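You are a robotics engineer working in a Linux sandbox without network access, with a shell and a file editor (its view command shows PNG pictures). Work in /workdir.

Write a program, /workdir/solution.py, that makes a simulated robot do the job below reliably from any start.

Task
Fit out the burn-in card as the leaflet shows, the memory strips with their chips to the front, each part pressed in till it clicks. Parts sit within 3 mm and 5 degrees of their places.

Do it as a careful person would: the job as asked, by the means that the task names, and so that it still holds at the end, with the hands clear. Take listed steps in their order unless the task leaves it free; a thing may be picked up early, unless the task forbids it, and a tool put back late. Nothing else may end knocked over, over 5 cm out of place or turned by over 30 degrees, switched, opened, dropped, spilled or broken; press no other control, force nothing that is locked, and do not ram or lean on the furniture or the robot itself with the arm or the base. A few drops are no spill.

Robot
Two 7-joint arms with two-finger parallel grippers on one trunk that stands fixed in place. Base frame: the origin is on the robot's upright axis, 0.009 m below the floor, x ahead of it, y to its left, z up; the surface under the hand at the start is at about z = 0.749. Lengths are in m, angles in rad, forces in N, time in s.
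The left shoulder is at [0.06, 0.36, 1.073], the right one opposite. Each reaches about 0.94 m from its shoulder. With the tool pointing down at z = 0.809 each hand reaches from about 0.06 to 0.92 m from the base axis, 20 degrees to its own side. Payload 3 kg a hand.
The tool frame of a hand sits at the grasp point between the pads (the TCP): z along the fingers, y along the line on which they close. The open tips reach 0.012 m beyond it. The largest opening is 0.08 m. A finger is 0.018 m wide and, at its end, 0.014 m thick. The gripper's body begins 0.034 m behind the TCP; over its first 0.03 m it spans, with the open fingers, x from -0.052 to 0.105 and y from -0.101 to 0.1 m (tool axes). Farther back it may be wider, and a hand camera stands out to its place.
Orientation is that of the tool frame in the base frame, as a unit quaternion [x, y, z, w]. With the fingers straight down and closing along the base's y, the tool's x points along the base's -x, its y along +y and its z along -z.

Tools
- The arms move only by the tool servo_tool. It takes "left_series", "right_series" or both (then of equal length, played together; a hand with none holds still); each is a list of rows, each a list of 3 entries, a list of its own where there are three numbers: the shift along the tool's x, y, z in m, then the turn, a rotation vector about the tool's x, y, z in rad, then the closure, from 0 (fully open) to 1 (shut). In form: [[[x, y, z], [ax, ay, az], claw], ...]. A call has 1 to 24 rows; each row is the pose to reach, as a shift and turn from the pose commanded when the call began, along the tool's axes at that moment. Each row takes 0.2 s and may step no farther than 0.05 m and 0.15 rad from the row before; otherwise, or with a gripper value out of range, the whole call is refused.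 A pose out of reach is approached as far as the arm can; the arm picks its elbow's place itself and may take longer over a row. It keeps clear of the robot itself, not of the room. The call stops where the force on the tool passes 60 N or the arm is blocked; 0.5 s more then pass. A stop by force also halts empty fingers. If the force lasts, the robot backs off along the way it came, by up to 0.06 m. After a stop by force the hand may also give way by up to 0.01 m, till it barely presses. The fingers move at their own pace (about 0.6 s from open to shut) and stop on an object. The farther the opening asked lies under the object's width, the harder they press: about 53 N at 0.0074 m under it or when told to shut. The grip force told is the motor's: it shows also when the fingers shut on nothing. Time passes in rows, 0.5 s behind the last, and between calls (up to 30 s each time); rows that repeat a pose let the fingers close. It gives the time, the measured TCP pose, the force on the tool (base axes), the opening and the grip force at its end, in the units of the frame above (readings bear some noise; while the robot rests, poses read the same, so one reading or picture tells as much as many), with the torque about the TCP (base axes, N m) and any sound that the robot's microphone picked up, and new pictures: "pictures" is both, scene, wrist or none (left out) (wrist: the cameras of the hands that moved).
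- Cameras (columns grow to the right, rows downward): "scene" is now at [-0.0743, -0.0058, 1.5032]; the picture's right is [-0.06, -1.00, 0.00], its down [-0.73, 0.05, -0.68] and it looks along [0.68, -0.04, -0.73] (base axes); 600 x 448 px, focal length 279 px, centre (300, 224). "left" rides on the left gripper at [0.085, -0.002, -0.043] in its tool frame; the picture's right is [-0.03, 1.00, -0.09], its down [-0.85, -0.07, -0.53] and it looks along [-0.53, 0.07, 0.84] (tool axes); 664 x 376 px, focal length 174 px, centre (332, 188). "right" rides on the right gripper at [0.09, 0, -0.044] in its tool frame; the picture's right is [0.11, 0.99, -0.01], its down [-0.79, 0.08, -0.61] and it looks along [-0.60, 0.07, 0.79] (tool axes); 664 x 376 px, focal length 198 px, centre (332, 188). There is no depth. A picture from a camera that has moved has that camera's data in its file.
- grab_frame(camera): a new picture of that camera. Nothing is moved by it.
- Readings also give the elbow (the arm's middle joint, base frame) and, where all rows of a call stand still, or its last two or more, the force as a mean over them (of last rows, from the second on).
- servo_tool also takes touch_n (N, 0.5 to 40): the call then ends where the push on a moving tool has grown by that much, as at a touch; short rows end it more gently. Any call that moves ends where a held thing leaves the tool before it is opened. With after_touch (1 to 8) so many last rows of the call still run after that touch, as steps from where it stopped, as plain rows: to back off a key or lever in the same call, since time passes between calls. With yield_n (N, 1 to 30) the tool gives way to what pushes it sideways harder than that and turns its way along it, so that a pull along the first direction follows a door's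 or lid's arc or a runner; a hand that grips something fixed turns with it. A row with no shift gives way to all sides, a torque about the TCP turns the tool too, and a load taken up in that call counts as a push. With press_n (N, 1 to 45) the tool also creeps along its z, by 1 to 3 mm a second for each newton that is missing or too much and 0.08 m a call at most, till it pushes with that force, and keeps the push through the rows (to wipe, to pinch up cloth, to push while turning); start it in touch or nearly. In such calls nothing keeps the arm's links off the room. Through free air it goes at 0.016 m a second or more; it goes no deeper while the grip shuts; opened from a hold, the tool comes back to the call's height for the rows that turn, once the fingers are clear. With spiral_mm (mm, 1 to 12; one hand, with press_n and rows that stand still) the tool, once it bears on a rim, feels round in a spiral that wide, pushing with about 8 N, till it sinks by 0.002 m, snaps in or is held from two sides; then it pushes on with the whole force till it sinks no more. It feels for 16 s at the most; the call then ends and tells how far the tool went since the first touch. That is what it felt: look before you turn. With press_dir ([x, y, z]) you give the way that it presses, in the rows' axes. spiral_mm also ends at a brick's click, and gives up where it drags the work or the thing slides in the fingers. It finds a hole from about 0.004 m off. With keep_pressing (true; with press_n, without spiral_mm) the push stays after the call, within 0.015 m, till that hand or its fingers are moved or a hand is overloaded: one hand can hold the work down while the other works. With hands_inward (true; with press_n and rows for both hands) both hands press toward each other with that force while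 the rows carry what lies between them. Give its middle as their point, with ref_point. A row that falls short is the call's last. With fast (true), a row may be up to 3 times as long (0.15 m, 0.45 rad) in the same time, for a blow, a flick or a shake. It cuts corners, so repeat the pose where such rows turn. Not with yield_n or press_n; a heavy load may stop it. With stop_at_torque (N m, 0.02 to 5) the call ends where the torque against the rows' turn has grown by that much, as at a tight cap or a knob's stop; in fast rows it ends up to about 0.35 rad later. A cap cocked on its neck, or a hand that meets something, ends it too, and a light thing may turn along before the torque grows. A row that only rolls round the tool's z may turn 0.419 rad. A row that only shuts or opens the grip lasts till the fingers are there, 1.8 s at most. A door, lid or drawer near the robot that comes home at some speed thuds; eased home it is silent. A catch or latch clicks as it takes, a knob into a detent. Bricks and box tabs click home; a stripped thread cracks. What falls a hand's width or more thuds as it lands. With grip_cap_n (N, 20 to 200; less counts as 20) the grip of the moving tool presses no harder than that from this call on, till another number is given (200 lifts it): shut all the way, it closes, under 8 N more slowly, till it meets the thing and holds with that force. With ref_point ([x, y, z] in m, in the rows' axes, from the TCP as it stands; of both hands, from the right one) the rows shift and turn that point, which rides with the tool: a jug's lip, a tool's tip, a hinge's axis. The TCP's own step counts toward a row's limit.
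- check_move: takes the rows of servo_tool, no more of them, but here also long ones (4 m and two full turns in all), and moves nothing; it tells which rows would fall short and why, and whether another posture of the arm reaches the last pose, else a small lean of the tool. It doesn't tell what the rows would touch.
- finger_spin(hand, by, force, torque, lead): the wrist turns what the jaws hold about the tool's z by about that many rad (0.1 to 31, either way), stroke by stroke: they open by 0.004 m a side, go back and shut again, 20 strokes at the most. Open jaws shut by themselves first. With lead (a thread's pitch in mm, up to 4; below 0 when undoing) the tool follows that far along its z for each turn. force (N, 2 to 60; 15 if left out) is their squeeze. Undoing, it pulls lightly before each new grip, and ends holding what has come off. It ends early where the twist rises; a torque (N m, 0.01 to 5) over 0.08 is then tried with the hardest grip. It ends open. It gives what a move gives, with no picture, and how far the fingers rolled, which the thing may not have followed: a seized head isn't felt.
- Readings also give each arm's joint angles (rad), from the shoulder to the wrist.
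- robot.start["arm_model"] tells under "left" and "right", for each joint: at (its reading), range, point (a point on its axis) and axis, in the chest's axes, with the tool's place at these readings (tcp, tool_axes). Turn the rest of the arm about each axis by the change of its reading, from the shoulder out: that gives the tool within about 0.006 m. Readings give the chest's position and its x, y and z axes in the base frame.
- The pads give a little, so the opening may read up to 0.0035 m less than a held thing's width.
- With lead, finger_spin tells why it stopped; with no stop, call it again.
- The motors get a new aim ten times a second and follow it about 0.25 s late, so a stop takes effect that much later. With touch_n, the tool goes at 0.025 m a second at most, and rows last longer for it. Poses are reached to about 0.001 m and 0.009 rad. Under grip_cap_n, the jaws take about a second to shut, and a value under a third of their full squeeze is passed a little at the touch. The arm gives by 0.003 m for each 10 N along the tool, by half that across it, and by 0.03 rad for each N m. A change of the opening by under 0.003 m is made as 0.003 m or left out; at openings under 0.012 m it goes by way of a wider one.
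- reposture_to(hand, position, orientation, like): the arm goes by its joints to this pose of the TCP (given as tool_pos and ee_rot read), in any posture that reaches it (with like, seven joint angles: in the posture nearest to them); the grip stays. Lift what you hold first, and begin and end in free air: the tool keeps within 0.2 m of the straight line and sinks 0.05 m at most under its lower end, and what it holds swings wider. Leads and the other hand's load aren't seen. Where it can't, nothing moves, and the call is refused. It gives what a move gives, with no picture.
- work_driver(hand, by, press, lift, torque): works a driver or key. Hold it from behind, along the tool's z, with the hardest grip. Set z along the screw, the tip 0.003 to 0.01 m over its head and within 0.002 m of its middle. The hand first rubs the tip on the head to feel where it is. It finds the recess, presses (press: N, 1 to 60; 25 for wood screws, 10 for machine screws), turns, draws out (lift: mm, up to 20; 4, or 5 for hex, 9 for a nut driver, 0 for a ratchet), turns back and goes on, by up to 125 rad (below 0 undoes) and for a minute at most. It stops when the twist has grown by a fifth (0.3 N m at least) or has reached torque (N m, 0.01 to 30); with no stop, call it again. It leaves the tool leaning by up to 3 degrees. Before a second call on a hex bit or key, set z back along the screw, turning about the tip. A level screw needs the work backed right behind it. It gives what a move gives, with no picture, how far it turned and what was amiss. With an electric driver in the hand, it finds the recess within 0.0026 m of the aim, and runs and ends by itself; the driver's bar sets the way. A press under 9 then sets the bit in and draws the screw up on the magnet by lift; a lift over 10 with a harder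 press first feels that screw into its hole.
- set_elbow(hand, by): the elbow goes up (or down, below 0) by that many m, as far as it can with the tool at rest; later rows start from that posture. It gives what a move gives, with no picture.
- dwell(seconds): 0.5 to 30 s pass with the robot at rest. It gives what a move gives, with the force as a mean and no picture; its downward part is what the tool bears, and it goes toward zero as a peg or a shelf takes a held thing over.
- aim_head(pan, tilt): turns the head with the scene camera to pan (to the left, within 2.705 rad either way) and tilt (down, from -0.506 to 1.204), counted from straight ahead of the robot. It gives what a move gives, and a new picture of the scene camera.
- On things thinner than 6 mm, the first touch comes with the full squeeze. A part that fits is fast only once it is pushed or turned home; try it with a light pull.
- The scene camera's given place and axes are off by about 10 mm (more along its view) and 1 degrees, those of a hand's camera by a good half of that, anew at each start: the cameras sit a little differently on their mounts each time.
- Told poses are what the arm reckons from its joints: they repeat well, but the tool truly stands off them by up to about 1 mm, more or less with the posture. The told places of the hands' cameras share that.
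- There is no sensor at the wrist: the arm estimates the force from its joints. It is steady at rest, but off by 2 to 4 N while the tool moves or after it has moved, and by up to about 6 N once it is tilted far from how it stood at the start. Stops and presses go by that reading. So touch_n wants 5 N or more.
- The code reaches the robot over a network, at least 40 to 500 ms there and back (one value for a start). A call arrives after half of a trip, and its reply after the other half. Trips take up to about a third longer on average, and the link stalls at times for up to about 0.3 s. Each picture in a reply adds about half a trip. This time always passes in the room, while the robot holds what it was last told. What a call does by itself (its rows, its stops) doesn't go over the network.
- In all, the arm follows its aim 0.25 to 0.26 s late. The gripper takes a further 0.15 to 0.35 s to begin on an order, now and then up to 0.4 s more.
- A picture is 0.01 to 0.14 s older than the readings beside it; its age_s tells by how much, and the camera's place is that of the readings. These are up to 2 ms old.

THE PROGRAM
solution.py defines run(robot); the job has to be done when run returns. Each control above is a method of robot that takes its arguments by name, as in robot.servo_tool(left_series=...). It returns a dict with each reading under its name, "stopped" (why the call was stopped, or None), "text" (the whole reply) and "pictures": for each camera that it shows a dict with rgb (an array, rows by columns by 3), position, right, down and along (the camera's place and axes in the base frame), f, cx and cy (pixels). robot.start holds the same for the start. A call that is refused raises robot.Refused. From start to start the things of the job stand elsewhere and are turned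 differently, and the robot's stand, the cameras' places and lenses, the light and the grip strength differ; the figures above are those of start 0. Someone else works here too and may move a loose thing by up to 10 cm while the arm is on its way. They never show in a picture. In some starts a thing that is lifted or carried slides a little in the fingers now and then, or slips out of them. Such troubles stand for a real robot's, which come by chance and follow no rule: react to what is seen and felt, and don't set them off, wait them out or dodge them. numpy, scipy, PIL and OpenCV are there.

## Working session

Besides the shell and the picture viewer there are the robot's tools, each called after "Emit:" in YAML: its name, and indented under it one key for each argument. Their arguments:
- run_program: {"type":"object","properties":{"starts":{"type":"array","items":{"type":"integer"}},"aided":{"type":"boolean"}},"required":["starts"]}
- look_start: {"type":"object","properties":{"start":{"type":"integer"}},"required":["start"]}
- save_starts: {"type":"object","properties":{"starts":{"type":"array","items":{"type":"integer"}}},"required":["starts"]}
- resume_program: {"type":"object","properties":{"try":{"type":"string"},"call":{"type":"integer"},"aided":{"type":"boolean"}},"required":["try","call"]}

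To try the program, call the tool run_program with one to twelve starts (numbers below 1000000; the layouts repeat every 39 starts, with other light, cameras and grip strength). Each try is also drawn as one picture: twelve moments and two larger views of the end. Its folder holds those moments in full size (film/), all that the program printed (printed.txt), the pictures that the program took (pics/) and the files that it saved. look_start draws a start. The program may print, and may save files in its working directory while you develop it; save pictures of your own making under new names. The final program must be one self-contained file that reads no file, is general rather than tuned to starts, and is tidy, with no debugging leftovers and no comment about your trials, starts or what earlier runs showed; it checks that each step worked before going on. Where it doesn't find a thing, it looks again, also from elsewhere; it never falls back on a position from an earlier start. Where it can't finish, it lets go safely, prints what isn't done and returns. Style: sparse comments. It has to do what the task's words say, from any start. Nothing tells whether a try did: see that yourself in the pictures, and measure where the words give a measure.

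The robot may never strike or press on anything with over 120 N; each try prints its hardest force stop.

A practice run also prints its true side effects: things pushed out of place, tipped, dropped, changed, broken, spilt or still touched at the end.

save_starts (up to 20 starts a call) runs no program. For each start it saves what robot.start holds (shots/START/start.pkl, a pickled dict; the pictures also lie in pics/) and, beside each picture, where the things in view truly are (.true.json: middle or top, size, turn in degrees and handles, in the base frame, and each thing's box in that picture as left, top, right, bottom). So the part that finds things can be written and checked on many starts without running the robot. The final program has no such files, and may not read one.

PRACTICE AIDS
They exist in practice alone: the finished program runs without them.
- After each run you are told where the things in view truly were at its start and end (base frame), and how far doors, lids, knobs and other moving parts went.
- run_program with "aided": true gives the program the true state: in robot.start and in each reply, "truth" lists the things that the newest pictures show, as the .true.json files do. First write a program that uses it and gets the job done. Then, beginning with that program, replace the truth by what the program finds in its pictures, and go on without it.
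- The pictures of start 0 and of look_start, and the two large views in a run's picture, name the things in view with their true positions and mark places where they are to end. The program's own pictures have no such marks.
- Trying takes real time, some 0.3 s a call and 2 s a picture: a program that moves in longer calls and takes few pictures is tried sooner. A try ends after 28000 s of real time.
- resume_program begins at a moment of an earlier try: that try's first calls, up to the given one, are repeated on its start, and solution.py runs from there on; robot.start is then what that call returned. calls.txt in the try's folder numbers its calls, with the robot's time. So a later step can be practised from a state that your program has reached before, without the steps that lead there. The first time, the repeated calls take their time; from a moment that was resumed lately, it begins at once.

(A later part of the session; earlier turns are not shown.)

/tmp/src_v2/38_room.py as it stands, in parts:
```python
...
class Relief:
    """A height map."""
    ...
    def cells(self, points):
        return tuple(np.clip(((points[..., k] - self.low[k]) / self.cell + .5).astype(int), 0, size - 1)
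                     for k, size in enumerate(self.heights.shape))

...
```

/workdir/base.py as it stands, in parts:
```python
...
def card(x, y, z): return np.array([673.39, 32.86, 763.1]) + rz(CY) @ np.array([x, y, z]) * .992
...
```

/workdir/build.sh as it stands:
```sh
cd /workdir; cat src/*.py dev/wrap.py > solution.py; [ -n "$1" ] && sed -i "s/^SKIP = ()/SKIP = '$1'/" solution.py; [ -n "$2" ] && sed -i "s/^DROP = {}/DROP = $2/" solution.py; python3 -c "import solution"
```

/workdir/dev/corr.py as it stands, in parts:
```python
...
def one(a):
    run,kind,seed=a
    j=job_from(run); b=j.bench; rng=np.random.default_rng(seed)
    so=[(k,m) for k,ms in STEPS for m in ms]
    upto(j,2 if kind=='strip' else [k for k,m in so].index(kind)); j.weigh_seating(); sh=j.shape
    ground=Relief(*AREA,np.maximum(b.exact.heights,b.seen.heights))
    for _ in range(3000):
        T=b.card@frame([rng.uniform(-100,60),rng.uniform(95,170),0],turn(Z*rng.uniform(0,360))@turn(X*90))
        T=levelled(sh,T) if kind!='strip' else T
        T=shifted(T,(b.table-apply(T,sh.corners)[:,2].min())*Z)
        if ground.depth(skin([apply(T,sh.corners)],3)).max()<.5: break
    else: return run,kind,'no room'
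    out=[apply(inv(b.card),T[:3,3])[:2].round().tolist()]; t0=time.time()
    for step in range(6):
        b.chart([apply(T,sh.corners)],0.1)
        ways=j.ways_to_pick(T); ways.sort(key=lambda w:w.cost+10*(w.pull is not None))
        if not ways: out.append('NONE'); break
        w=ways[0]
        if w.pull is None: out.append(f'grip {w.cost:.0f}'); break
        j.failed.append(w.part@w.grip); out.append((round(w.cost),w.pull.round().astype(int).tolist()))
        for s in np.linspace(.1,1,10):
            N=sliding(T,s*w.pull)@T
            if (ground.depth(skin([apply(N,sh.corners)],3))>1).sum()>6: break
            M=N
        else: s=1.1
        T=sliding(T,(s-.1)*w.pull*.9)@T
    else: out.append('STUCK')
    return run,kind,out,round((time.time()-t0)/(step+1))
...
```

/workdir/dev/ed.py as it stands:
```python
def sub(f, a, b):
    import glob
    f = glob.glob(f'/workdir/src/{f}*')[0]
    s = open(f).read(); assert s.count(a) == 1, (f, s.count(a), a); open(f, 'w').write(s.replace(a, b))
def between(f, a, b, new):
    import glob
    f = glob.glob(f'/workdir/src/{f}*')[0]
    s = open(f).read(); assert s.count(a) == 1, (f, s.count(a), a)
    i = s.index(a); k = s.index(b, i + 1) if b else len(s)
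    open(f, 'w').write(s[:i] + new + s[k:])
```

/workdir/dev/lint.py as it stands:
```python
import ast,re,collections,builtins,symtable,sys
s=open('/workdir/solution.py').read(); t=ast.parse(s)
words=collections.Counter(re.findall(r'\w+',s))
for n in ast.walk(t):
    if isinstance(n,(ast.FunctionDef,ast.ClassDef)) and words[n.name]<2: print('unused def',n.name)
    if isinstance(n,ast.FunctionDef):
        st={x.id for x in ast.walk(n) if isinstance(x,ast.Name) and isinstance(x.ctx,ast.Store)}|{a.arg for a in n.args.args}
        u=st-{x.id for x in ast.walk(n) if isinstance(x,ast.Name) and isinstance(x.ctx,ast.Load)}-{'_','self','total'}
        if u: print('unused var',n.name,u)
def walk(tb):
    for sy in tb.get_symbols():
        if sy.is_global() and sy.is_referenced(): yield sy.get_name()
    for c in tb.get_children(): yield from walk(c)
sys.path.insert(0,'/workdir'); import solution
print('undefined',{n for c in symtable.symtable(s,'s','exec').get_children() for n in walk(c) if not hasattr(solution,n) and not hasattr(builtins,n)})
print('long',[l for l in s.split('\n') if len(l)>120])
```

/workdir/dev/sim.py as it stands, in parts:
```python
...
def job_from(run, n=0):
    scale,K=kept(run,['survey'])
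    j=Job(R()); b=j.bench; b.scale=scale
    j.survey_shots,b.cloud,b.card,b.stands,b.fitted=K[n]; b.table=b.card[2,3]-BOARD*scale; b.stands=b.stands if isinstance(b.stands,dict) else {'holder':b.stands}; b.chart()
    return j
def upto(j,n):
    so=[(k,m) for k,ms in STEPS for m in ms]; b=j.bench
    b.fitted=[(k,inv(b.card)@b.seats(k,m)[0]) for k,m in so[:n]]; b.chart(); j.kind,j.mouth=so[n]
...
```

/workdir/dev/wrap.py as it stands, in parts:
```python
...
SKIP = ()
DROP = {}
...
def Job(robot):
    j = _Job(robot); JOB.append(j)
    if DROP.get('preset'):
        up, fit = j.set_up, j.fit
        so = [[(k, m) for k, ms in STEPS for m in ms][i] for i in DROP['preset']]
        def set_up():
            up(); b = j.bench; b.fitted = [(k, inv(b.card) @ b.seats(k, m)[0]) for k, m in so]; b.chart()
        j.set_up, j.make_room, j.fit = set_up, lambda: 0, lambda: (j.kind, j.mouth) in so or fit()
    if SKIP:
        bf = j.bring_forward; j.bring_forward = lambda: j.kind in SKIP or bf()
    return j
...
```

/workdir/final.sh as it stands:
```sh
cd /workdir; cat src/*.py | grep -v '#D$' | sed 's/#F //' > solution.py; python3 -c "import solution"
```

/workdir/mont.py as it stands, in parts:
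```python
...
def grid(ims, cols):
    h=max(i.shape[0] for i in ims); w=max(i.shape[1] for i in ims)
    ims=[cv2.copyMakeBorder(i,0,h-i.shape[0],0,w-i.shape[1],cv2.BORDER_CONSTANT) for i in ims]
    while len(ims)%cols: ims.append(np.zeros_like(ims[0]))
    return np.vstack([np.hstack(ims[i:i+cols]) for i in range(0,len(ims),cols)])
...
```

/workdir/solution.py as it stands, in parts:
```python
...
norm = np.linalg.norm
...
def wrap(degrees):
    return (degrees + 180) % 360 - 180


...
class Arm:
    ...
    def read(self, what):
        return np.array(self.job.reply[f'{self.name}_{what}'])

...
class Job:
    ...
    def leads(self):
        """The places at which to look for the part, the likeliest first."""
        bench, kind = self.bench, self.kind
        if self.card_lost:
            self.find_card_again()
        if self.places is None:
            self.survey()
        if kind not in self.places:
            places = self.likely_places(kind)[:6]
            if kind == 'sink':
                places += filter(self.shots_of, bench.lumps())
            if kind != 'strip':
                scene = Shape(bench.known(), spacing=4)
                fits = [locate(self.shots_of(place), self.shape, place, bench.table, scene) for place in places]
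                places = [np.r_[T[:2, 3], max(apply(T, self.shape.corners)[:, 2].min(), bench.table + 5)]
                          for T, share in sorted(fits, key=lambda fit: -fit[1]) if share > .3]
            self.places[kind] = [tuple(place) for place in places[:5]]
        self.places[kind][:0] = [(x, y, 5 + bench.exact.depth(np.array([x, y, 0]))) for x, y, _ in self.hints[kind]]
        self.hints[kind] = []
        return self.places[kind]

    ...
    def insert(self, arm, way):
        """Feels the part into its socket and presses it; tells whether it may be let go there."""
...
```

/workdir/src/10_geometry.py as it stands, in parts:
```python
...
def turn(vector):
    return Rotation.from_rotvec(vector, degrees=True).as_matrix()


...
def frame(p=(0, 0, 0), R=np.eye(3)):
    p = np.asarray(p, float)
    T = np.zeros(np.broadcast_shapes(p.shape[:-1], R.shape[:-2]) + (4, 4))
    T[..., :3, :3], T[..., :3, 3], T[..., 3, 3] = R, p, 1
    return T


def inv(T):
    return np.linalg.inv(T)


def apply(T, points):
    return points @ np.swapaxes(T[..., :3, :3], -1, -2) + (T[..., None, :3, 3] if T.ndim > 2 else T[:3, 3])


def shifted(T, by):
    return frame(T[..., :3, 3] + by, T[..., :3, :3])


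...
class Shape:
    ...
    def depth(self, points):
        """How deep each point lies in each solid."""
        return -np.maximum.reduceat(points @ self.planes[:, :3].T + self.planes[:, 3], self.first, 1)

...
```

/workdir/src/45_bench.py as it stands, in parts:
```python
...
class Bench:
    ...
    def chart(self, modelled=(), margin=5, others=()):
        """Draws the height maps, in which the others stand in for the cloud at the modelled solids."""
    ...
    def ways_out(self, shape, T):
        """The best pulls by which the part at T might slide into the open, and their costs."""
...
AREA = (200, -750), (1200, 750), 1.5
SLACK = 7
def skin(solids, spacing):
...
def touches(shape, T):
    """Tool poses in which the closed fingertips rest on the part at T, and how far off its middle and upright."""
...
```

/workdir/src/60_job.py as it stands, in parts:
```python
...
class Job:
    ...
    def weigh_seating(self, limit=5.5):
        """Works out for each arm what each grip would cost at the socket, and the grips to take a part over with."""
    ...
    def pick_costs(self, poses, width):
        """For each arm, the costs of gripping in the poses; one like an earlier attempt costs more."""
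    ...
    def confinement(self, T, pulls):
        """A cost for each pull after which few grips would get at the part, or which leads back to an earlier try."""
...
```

```bash
cd /workdir/dev && sed -i "s|j=job_from(run)|j=job_from('/workdir/runs/'+run)|; s/Pool(4)/Pool(2)/" corr.py && timeout 500 python3 corr.py strip 2>&1 | tail -30
```

```text
043_start30 strip [[2.0, 115.0], (22, [13, 109, 0, 15]), (19, [-10, 13, 0, 0]), 'grip 8'] 3
043_start50 strip [[32.0, 126.0], (35, [-30, 106, 0, -15]), 'grip 17'] 3
043_start53 strip [[36.0, 143.0], (35, [2, -16, 0, 15]), (35, [-6, 15, 0, 0]), (35, [2, 16, 0, 0]), (37, [-2, -16, 0, 0]), (36, [-6, -15, 0, 0]), (36, [-16, -2, 0, 15]), 'STUCK'] 3
043_start69 strip [[-82.0, 124.0], (19, [-16, 29, 0, 30]), 'grip 8'] 2
044_start42 strip [[-73.0, 112.0], (19, [-31, 106, 0, 30]), 'grip 8'] 2
044_start44 strip [[-66.0, 110.0], 'grip 22'] 4
044_start59 strip [[-99.0, 168.0], (32, [-21, -25, 0, -30]), 'grip 14'] 1
044_start66 strip [[-40.0, 123.0], 'NONE'] 2
046_start32 strip [[-28.0, 116.0], (33, [-1, 16, 0, 15]), (27, [-10, 31, 0, 30]), (23, [-1, 110, 0, -15]), 'grip 14'] 2
037_start56 strip [[-99.0, 157.0], (21, [-48, 27, 0, 30]), 'grip 7'] 2
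037_start63 strip [[33.0, 105.0], (34, [-2, -16, 0, 0]), (35, [2, 16, 0, 0]), (37, [-2, -16, 0, 0]), (40, [2, 16, 0, 0]), (42, [-2, -16, 0, 0]), (43, [-2, -16, 0, 0]), 'STUCK'] 3
035_start25 strip [[-96.0, 158.0], (26, [-50, 23, 0, 30]), 'grip 10'] 2
035_start26 strip [[-27.0, 130.0], 'grip 13'] 0
```

```bash
cd /workdir/dev && cat > corr2.py <<'E'
from sim import *
ims=[]
for run,seed in (('043_start53',2),('044_start66',7),('037_start63',10)):
    kind='strip'
    j=job_from('/workdir/runs/'+run); b=j.bench; rng=np.random.default_rng(seed)
    upto(j,2); j.weigh_seating(); sh=j.shape
    ground=Relief(*AREA,np.maximum(b.exact.heights,b.seen.heights))
    for _ in range(3000):
        T=b.card@frame([rng.uniform(-100,60),rng.uniform(95,170),0],turn(Z*rng.uniform(0,360))@turn(X*90))
        T=shifted(T,(b.table-apply(T,sh.corners)[:,2].min())*Z)
        if ground.depth(skin([apply(T,sh.corners)],3)).max()<.5: break
    b.chart([apply(T,sh.corners)],0.1)
    h=np.clip((ground.heights-b.table)/80,0,1)**.5; im=cv2.applyColorMap((h*255).astype(np.uint8),cv2.COLORMAP_JET)[...,::-1].copy()
    im[ground.cells(skin([apply(T,sh.corners)],2))]=255
    c=np.array(ground.cells(T[None,:3,3])).ravel()
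    ims.append(up(im[c[0]-130:c[0]+70,c[1]-150:c[1]+150][::-1,::-1],2))
    poses,aside=touches(sh,T); pulls,sn=b.ways_out(sh,T); cf=j.confinement(T,pulls)
    print(run,T[:3,3],len(poses))
    for arm,costs in j.pick_costs(poses,-SLACK):
        k=np.argsort(costs+3*aside)[:3]; print(' ',arm.name,(costs<np.inf).sum(),costs[k],aside[k],poses[k,:3,2],apply(inv(T),poses[k,:3,3])[:,0])
    for n in np.argsort(sn+cf)[:8]: print('   ',pulls[n].round(),sn[n].round(1),cf[n].round(1))
import os; os.chdir('/workdir'); wr('a.png',grid(ims,3))
E
python3 corr2.py
```

```text
043_start53 [841.82  27.51 733.63] 10930
  right 163 [2.43 2.46 2.56] [2.43 2.43 2.44] [[ 0.34 -0.04 -0.94]
 [ 0.34 -0.04 -0.94]
 [ 0.34 -0.04 -0.94]] [-44. -44. -44.]
  left 133 [3.79 4.41 2.69] [1.89 1.86 2.43] [[ 0.27 -0.2  -0.94]
 [ 0.27 -0.2  -0.94]
 [ 0.34 -0.04 -0.94]] [  0.   0. -44.]
    [-43. -34.   0.  30.] 2.7 3.0
    [-10. -13.   0.  15.] 0.3 6.0
    [ -6. -15.   0.  15.] 0.3 6.0
    [-16.   2.   0.  30.] 0.3 6.0
    [-16.  -2.   0.  30.] 0.3 6.0
    [-13. -10.   0.  15.] 0.3 6.0
    [-7. 15.  0. 15.] 0.3 6.0
    [-15.   6.   0.  30.] 0.3 6.0
044_start66 [839.88  34.66 739.38] 10955
  right 0 [inf inf inf] [1.61 3.92 4.39] [[ 0.    0.   -1.  ]
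 [-0.05  0.59 -0.81]
 [-0.06  0.7  -0.71]] [-62. -62. -62.]
  left 0 [inf inf inf] [1.61 3.92 4.39] [[ 0.    0.   -1.  ]
 [-0.05  0.59 -0.81]
 [-0.06  0.7  -0.71]] [-62. -62. -62.]
    [-2. 16.  0.  0.] 0.5 6.0
    [ -6.  15.   0. -15.] 0.6 6.0
    [ 3. 16.  0.  0.] 0.7 6.0
    [-6. 15.  0.  0.] 0.7 6.0
    [-10.  13.   0. -15.] 0.8 6.0
    [-3. 33.  0.  0.] 0.8 6.0
    [-10.  13.   0.   0.] 0.9 6.0
    [-13.  11.   0. -15.] 0.9 6.0
037_start63 [775.81 -60.02 739.15] 11113
  right 7 [1.5  1.5  5.98] [1.15 1.22 1.14] [[ 0.  0. -1.]
 [ 0.  0. -1.]
 [ 0.  0. -1.]] [61. 61. 61.]
  left 0 [inf inf inf] [1.57 2.97 3.92] [[ 0.    0.   -1.  ]
 [-0.05 -0.34 -0.94]
 [-0.09 -0.58 -0.81]] [-65. -65. -65.]
    [ -2. -16.   0.   0.] 3.9 6.0
    [ -5. -33.   0.   0.] 4.2 6.0
    [ -7. -15.   0.   0.] 5.0 6.0
    [ 2. 16.  0.  0.] 6.5 6.0
    [ 5. 33.  0.  0.] 8.4 6.0
    [-2. 16.  0.  0.] 8.7 6.0
    [ 8. 54.  0.  0.] 12.6 6.0
    [-13. -30.   0.   0.] 13.6 6.0
```

View /workdir/v/a.png

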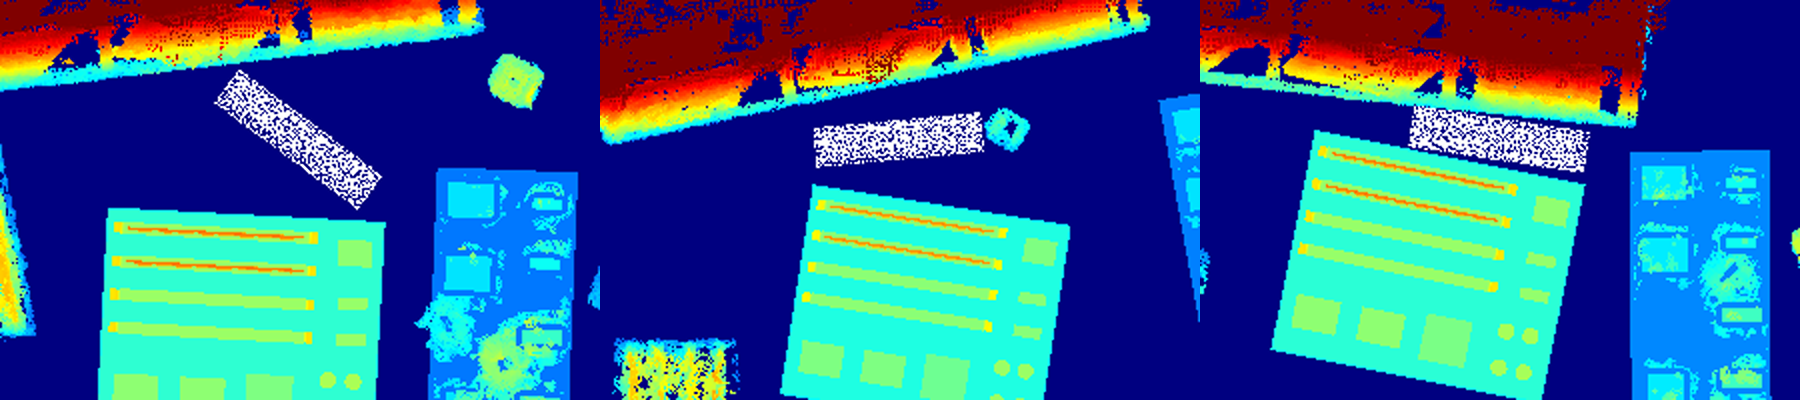

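```bash
cd /workdir && cat > /tmp/e.py <<'E'
import sys; sys.path.insert(0,'/workdir/dev')
from ed import *
sub('60', """            self.places[kind] = [tuple(place) for place in places[:5]]
""", """            elif 'rack' in bench.stands:  # strays come first, before fitted strips bar the way to them
                places = sorted(places[:5], key=lambda place: norm(place - bench.stands['rack'][:3, 3]) < 80)
            self.places[kind] = [tuple(place) for place in places[:5]]
""")
s=open('/workdir/dev/wrap.py').read()
s=s.replace("    if SKIP:\n","    if DROP.get('hint'): j.hints['strip'].append(np.array(DROP['hint']))\n    if SKIP:\n",1)
open('/workdir/dev/wrap.py','w').write(s)
E
python3 /tmp/e.py && bash final.sh && python3 dev/lint.py; cd dev; timeout 400 python3 corr.py fuse flash 2>&1 | tail -30; cd ..; bash build.sh "relay fuse flash sink link" "{'preset':[0,1],'hint':[810,99,740]}"; grep -n "^SKIP\|^DROP" solution.py
```

```text
undefined set()
long []
043_start30 fuse [[2.0, 115.0], 'grip 14'] 1
043_start30 flash [[2.0, 115.0], 'grip 9'] 0
043_start50 fuse [[-18.0, 166.0], 'grip 16'] 1
043_start50 flash [[-18.0, 166.0], 'grip 16'] 1
043_start53 fuse [[-58.0, 117.0], 'grip 16'] 1
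043_start53 flash [[-58.0, 117.0], 'grip 10'] 0
043_start69 fuse [[-86.0, 113.0], 'grip 14'] 1
043_start69 flash [[-86.0, 113.0], 'grip 14'] 1
044_start42 fuse [[-87.0, 141.0], 'grip 15'] 1
044_start42 flash [[-87.0, 141.0], 'grip 15'] 1
044_start44 fuse [[-54.0, 99.0], 'grip 16'] 1
044_start44 flash [[-35.0, 98.0], 'grip 8'] 0
044_start59 fuse [[-14.0, 121.0], 'grip 21'] 3
044_start59 flash [[-14.0, 121.0], 'grip 10'] 0
044_start66 fuse [[0.0, 162.0], (55, [-5, -3, 0, 0]), (54, [-4, 4, 0, 0]), 'NONE'] 2
044_start66 flash [[0.0, 162.0], 'grip 20'] 2
046_start32 fuse [[-30.0, 123.0], (35, [-9, 9, 0, 0]), (33, [-12, 40, 0, 0]), 'grip 16'] 2
046_start32 flash [[-30.0, 123.0], 'grip 16'] 1
037_start56 fuse [[39.0, 117.0], 'NONE'] 2
037_start56 flash [[39.0, 117.0], 'grip 17'] 4
037_start63 fuse [[53.0, 111.0], 'NONE'] 3
037_start63 flash [[49.0, 106.0], 'grip 16'] 1
035_start25 fuse [[-79.0, 132.0], 'grip 14'] 1
035_start25 flash [[-79.0, 132.0], 'grip 10'] 0
035_start26 fuse [[-60.0, 166.0], 'grip 14'] 1
035_start26 flash [[-60.0, 166.0], 'grip 14'] 1
2325:SKIP = 'relay fuse flash sink link'
2326:DROP = {'preset':[0,1],'hint':[810,99,740]}
2327:DROPS = []
```

Emit:
resume_program:
  try: "057_start126"
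  call: 778
  aided: true

```text
start 126: the program ran to its end; ended at 2901 s after 1200 calls; force stops 0; side effects: none; picture: runs/058_start126/film.png
truly, at the start (base frame, m): memory strip middle [0.684, 0.259, 0.754], turned 21.0 degrees; memory strip middle [0.693, 0.237, 0.754], turned 21.0 degrees; memory strip middle [0.701, 0.215, 0.754], turned 21.0 degrees; memory strip middle [0.71, 0.193, 0.754], turned 21.0 degrees; flash carrier middle [0.654, -0.165, 0.749], turned -24.0 degrees; flash carrier middle [0.488, -0.054, 0.743], turned 94.0 degrees; heat sink middle [0.878, -0.201, 0.743], turned 113.0 degrees; orange relay middle [0.576, -0.11, 0.74], turned 25.0 degrees; blade fuse middle [0.741, -0.228, 0.734], turned -59.0 degrees; blade fuse middle [0.576, -0.286, 0.734], turned 162.0 degrees; bias link middle [0.671, -0.224, 0.739], turned -122.0 degrees; bias link middle [0.846, 0.025, 0.737], turned 35.0 degrees; cube sensor middle [0.554, 0.327, 0.749], turned -87.0 degrees; clamp thumb nut middle [0.613, 0.328, 0.747], turned -87.0 degrees; round sensor middle [0.551, 0.381, 0.753], turned -87.0 degrees; spacer sleeve middle [0.675, 0.333, 0.775], turned -87.0 degrees
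truly, at the end (base frame, m): memory strip middle [0.71, 0.066, 0.763], turned -75.0 degrees; memory strip middle [0.771, 0.141, 0.734], turned -61.0 degrees; memory strip middle [0.734, 0.073, 0.763], turned -74.0 degrees; memory strip middle [0.758, 0.08, 0.763], turned -74.0 degrees; flash carrier middle [0.654, -0.165, 0.749], turned -24.0 degrees; flash carrier middle [0.488, -0.054, 0.743], turned 94.0 degrees; heat sink middle [0.878, -0.201, 0.743], turned 113.0 degrees; orange relay middle [0.576, -0.11, 0.74], turned 25.0 degrees; blade fuse middle [0.741, -0.228, 0.734], turned -59.0 degrees; blade fuse middle [0.576, -0.286, 0.734], turned 162.0 degrees; bias link middle [0.671, -0.224, 0.739], turned -122.0 degrees; bias link middle [0.497, 0.053, 0.737], turned 136.0 degrees; fixture plate middle [0.488, 0.55, 0.786], turned -48.0 degrees; round sensor middle [0.551, 0.381, 0.753], turned -87.0 degrees; clamp thumb nut middle [0.61, 0.386, 0.747], turned -87.0 degrees; clamp bar middle [0.65, 0.549, 0.741], turned -83.0 degrees
fitted 3 calls 1200 pics 403 mem 781 cpu 228 ['it had to be drawn into the open first', 'the arm was held up', 'it slipped out of the fingers', "it wasn't found where a hand can take it", 'it slipped out of the fingers', 'it slipped out of the fingers', 'it slipped out of the fingers', 'the arm was held up']
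```

```bash
cd /workdir; grep -v "mem \|  track\|  strip \[" runs/058_start126/log.txt | cut -c1-230
```

```text
strip (-22, 70, 8.1) t 1179.8
card like 0.57
cal right 10 [701.54 41.55 745.75] 0.9932 0.7 [1.42 -7.98 -6.69 -0.16 0.31 -0.45]
cal left 10 [701.62 41.74 746.5] 0.994 0.51 [-3.23 -0.65 -3.15 -0.1 -0.48 0.21]
strip (-22, 70, 8.1) t 1292.5
relay (83, 60, 7.3) t 1292.5
fuse (83, 22, 7.8) t 1292.5
flash (-76, -52, 7.3) t 1292.5
sink (24, -52, 5.9) t 1292.5
link (77, -36, 9.5) t 1292.5
strip (-22, 70, 8.1) t 1292.5
strip (-22, 45, 8.1) t 1292.5
strip (-22, 20, 8.1) t 1292.5
  reposture right [-0.89 0.07 0.61 2.26 -0.14 1.17 -0.19]
   -> [-0.29 0.05 0.01 2.26 -0.1 1.16 -0.22]
holder [746.71 -142.09 732.34] 0.66 22
  locate [822.16 103.51 732.25] 0.79 off [-0.2 0.5 1.7] yaw -0 tilt 90/90
  pick left 25.7 rough [-42.2 35.27 0. -15.] w 0 tilt 0 grip [-44. 13.64 0.] off [-0.2 0.5 1.7] yaw -0 tilt 90/90
  confirm [0.45 0.07 -0.03 0.21] 0.88
  drag 0.5499549717901573 [0. 1.2 6.3]
  dragged [-31.73 40.31 0.45] [2. -0.4 5.9]
TROUBLE it had to be drawn into the open first
strip (-22, 20, 8.1) t 1424.3
  locate [779.04 138.51 732.66] 0.78 off [1. -0.5 1.2] yaw -0 tilt 90/90
  pick left 8.2 w 30 tilt 0 grip [-45. 11.2 0.] off [1. -0.5 1.2] yaw -0 tilt 90/90
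  confirm [-0.04 0.42 -0.04 0.31] 0.57
  down True 0.0 [-0.5 1.8 8.]
  closed 29.8 29.9 17.3 [2.4 0.9 7.]
! left [763. 181. 763.] stopped in row 5 (left hand): the held thing left the tool; the commanded pose is now the measured one []
TROUBLE the arm was held up
strip (-22, 20, 8.1) t 1474.6
  lost at [501. -141. 770.]
TROUBLE it slipped out of the fingers
strip (-22, 20, 8.1) t 1478.7
  reposture left [-0.46 0.07 0.17 2.26 -0.11 1.16 -0.22]
   -> [-0.46 0.05 0.17 2.26 -0.11 1.17 -0.22]
holder [747. -141.98 732.36] 0.66 28
  locate [367.17 -187.69 772.05] 0.13 off [370.7 261.7 -9.] yaw 3 tilt 1/33
  locate [366.23 -197.92 748.37] 0.12 off [371.7 271.9 14.6] yaw -2 tilt 1/9
  locate [775.73 137.99 732.48] 0.5 off [1.3 -1. 1.4] yaw -0 tilt 90/90
  rack [697.82 228.44] 0.69
  locate [691.19 249.78 753.26] 0.28 off [-8.2 10.2 -0.2] yaw 0 tilt 3/39
  pick left 5.7 w 2 tilt 20 grip [-5.47 0. 15.04] off [-0.1 0.7 0.3] yaw -0 tilt 3/0
  confirm [0.01 0.36 0.02 -0.42] 0.52
  down False 0.0 [1.4 0.7 3.1]
  closed 2.4 1.7 57.0 [1.2 0.5 3.2]
  change 0.0
  seat cost [1.93]
  touch (0, 0) [-0.3 0.3 6.4 0. -0.1 -0.4] [0.6 -0.4 1.1] off [-0.6 0.6 1.] yaw 0 tilt 1/0
   push [0.6 -0.1 5.4] [-0. -0. 10.] 6.3
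   push [1.3 -0.6 9.2] [-1. 0. 18.] 5.0
   push [2.4 -0.7 13.4] [-0. -0. 23.] 4.1
  heard snap
   push [3.6 -1.6 16.3] [-1. -1. 28.] 0.4
  pressed True [-0.3 0.2 0.4 -0.1 -0.1 -0.3]
  fitted off [-0.9 -0.1 1.3] yaw -0 tilt 5/0
strip (-22, -5, 8.1) t 1754.2
  locate [286.67 102.47 738.06] 0.2 off [427.2 -35.5 24.9] yaw 179 tilt 5/163
  locate [231.01 -183.41 787.31] 0.11 off [508.1 257.4 -24.4] yaw 9 tilt 1/147
  locate [247.46 238.89 779.59] 0.14 off [491.4 -164.9 -16.6] yaw 174 tilt 1/145
  locate [680.44 143.42 745.89] 0.19 off [33.6 -76.5 17.2] yaw -97 tilt 5/31
TROUBLE it wasn't found where a hand can take it
strip (-22, -5, 8.1) t 1848.0
holder [746.77 -141.7 732.39] 0.64 28
  locate [775.81 138.05 732.39] 0.52 off [1.2 -1.1 1.5] yaw -1 tilt 90/90
  pick left 8.2 w 30 tilt 0 grip [-45. 11.2 0.] off [1.2 -1.1 1.5] yaw -1 tilt 90/90
  confirm [0.44 -0.24 0.03 0.53] 0.55
  down True 0.0 [3.9 0.8 8.4]
  closed 29.8 29.9 16.2 [3.9 0.6 8.7]
! left [759. 180. 763.] stopped in row 5 (left hand): the held thing left the tool; the commanded pose is now the measured one []
  lost at [759. 179. 758.]
TROUBLE it slipped out of the fingers
strip (-22, -5, 8.1) t 1983.0
  reposture right [-0.97 0.07 0.69 2.26 -0.14 1.17 -0.19]
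   -> [-0.24 0.05 -0.04 2.26 -0.1 1.16 -0.23]
holder [746.71 -141.63 732.32] 0.64 28
  locate [775.35 138.56 732.73] 0.74 off [0.7 -0.6 1.2] yaw 0 tilt 90/90
  pick left 11.0 w 30 tilt 0 grip [-45. 11.2 0.] off [0.7 -0.6 1.2] yaw 0 tilt 90/90
  confirm [0.49 0.56 -0. -0.47] 0.64
  down True 0.0 [-0.4 2.6 7.2]
  closed 29.8 29.9 16.4 [2.7 2. 7.]
! left [757. 180. 763.] stopped in row 5 (left hand): the held thing left the tool; the commanded pose is now the measured one []
  lost at [757. 180. 759.]
TROUBLE it slipped out of the fingers
strip (-22, -5, 8.1) t 2117.4
  reposture left [-0.87 0.06 0.59 2.27 -0.14 1.17 -0.19]
   -> [-0.42 0.05 0.14 2.26 -0.11 1.16 -0.21]
holder [747.03 -142.05 732.28] 0.72 28
  locate [774.72 139. 732.75] 0.75 off [0.3 0. 1.1] yaw -0 tilt 90/90
  pick left 17.3 w 30 tilt 0 grip [-45. 11.2 0.] off [0.3 0. 1.1] yaw -0 tilt 90/90
  confirm [0.35 0.86 0. -0.44] 0.63
  down True 0.0 [0.3 1. 5.9]
  closed 29.8 29.9 16.6 [3.3 0.7 5.2]
! left [756. 180. 763.] stopped in row 5 (left hand): the held thing left the tool; the commanded pose is now the measured one []
  lost at [754. 180. 759.]
TROUBLE it slipped out of the fingers
strip (-22, -5, 8.1) t 2257.5
holder [746.77 -141.71 732.29] 0.66 28
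  locate [773.44 139.79 732.89] 0.75 off [0.6 -0.8 1.] yaw -0 tilt 90/90
  pick left 14.7 w 30 tilt 0 grip [-45. 10. 0.] off [0.6 -0.8 1.] yaw -0 tilt 90/90
  confirm [0.27 0.79 -0.01 -0.6] 0.6
  down True 3.7 [1.4 0.3 2.1]
  closed 29.8 29.9 16.2 [2.3 0.2 7.]
! left [753. 180. 763.] stopped in row 5 (left hand): the held thing left the tool; the commanded pose is now the measured one []
TROUBLE the arm was held up
strip (-22, -5, 8.1) t 2397.4
  lost at [521. -142. 770.]
TROUBLE it slipped out of the fingers
strip (-22, -5, 8.1) t 2401.7
  reposture left [-0.9 0.07 0.62 2.26 -0.14 1.16 -0.19]
   -> [-0.23 0.05 -0.05 2.27 -0.1 1.16 -0.23]
  reposture right [-0.92 0.07 0.65 2.26 -0.14 1.17 -0.2]
   -> [-0.4 0.05 0.12 2.27 -0.11 1.16 -0.22]
holder [746.69 -141.5 732.08] 0.69 28
  locate [629.23 -90.85 761.15] 0.15 off [81.8 157.8 1.8] yaw 88 tilt 4/134
  locate [634.41 -97.39 768.97] 0.14 off [76.6 164.3 -6.] yaw 80 tilt 4/133
  locate [773.19 140.34 732.21] 0.52 off [0.8 -0.3 1.7] yaw -0 tilt 90/90
  pick left 21.8 w 30 tilt 0 grip [-45. 11.2 0.] off [0.8 -0.3 1.7] yaw -0 tilt 90/90
  confirm [0.18 -0.22 0.1 0.53] 0.55
  down True 0.0 [2.9 0.8 6.3]
  closed 29.8 29.9 15.8 [1.5 0.7 8.4]
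! left [753. 180. 762.] stopped in row 5 (left hand): the held thing left the tool; the commanded pose is now the measured one []
  lost at [752. 181. 758.]
TROUBLE it slipped out of the fingers
strip (-22, -5, 8.1) t 2610.7
holder [746.83 -141.54 732.2] 0.62 28
  locate [772.09 140.41 733.2] 0.75 off [0.9 -0.4 0.7] yaw -0 tilt 90/90
  pick left 22.9 w 30 tilt 0 grip [-45. 10. 0.] off [0.9 -0.4 0.7] yaw -0 tilt 90/90
  confirm [0.1 1.4 -0.1 -0.49] 0.65
  down True 0.0 [1.3 -0.1 7.1]
  closed 29.8 29.9 16.5 [1.9 -1.6 7.3]
! left [751. 180. 762.] stopped in row 5 (left hand): the held thing left the tool; the commanded pose is now the measured one []
  lost at [750. 181. 756.]
TROUBLE it slipped out of the fingers
strip (-22, -5, 8.1) t 2746.7
holder [746.85 -141.38 732.35] 0.67 28
  locate [770.94 141.47 732.87] 0.78 off [1.1 -0.5 1.] yaw -1 tilt 90/90
  pick left 20.4 w 30 tilt 0 grip [-45. 11.2 0.] off [1.1 -0.5 1.] yaw -1 tilt 90/90
  confirm [0.2 0.82 -0.01 -0.42] 0.64
  down True 0.0 [-1.5 2.1 7.2]
  closed 29.8 29.9 16.5 [0.5 1. 7.1]
! left [749. 181. 763.] stopped in row 5 (left hand): the held thing left the tool; the commanded pose is now the measured one []
TROUBLE the arm was held up
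link (77, -64, 9.5) t 2890.3
  lost at [519. -145. 769.]
TROUBLE it slipped out of the fingers
link (77, -64, 9.5) t 2894.6
```

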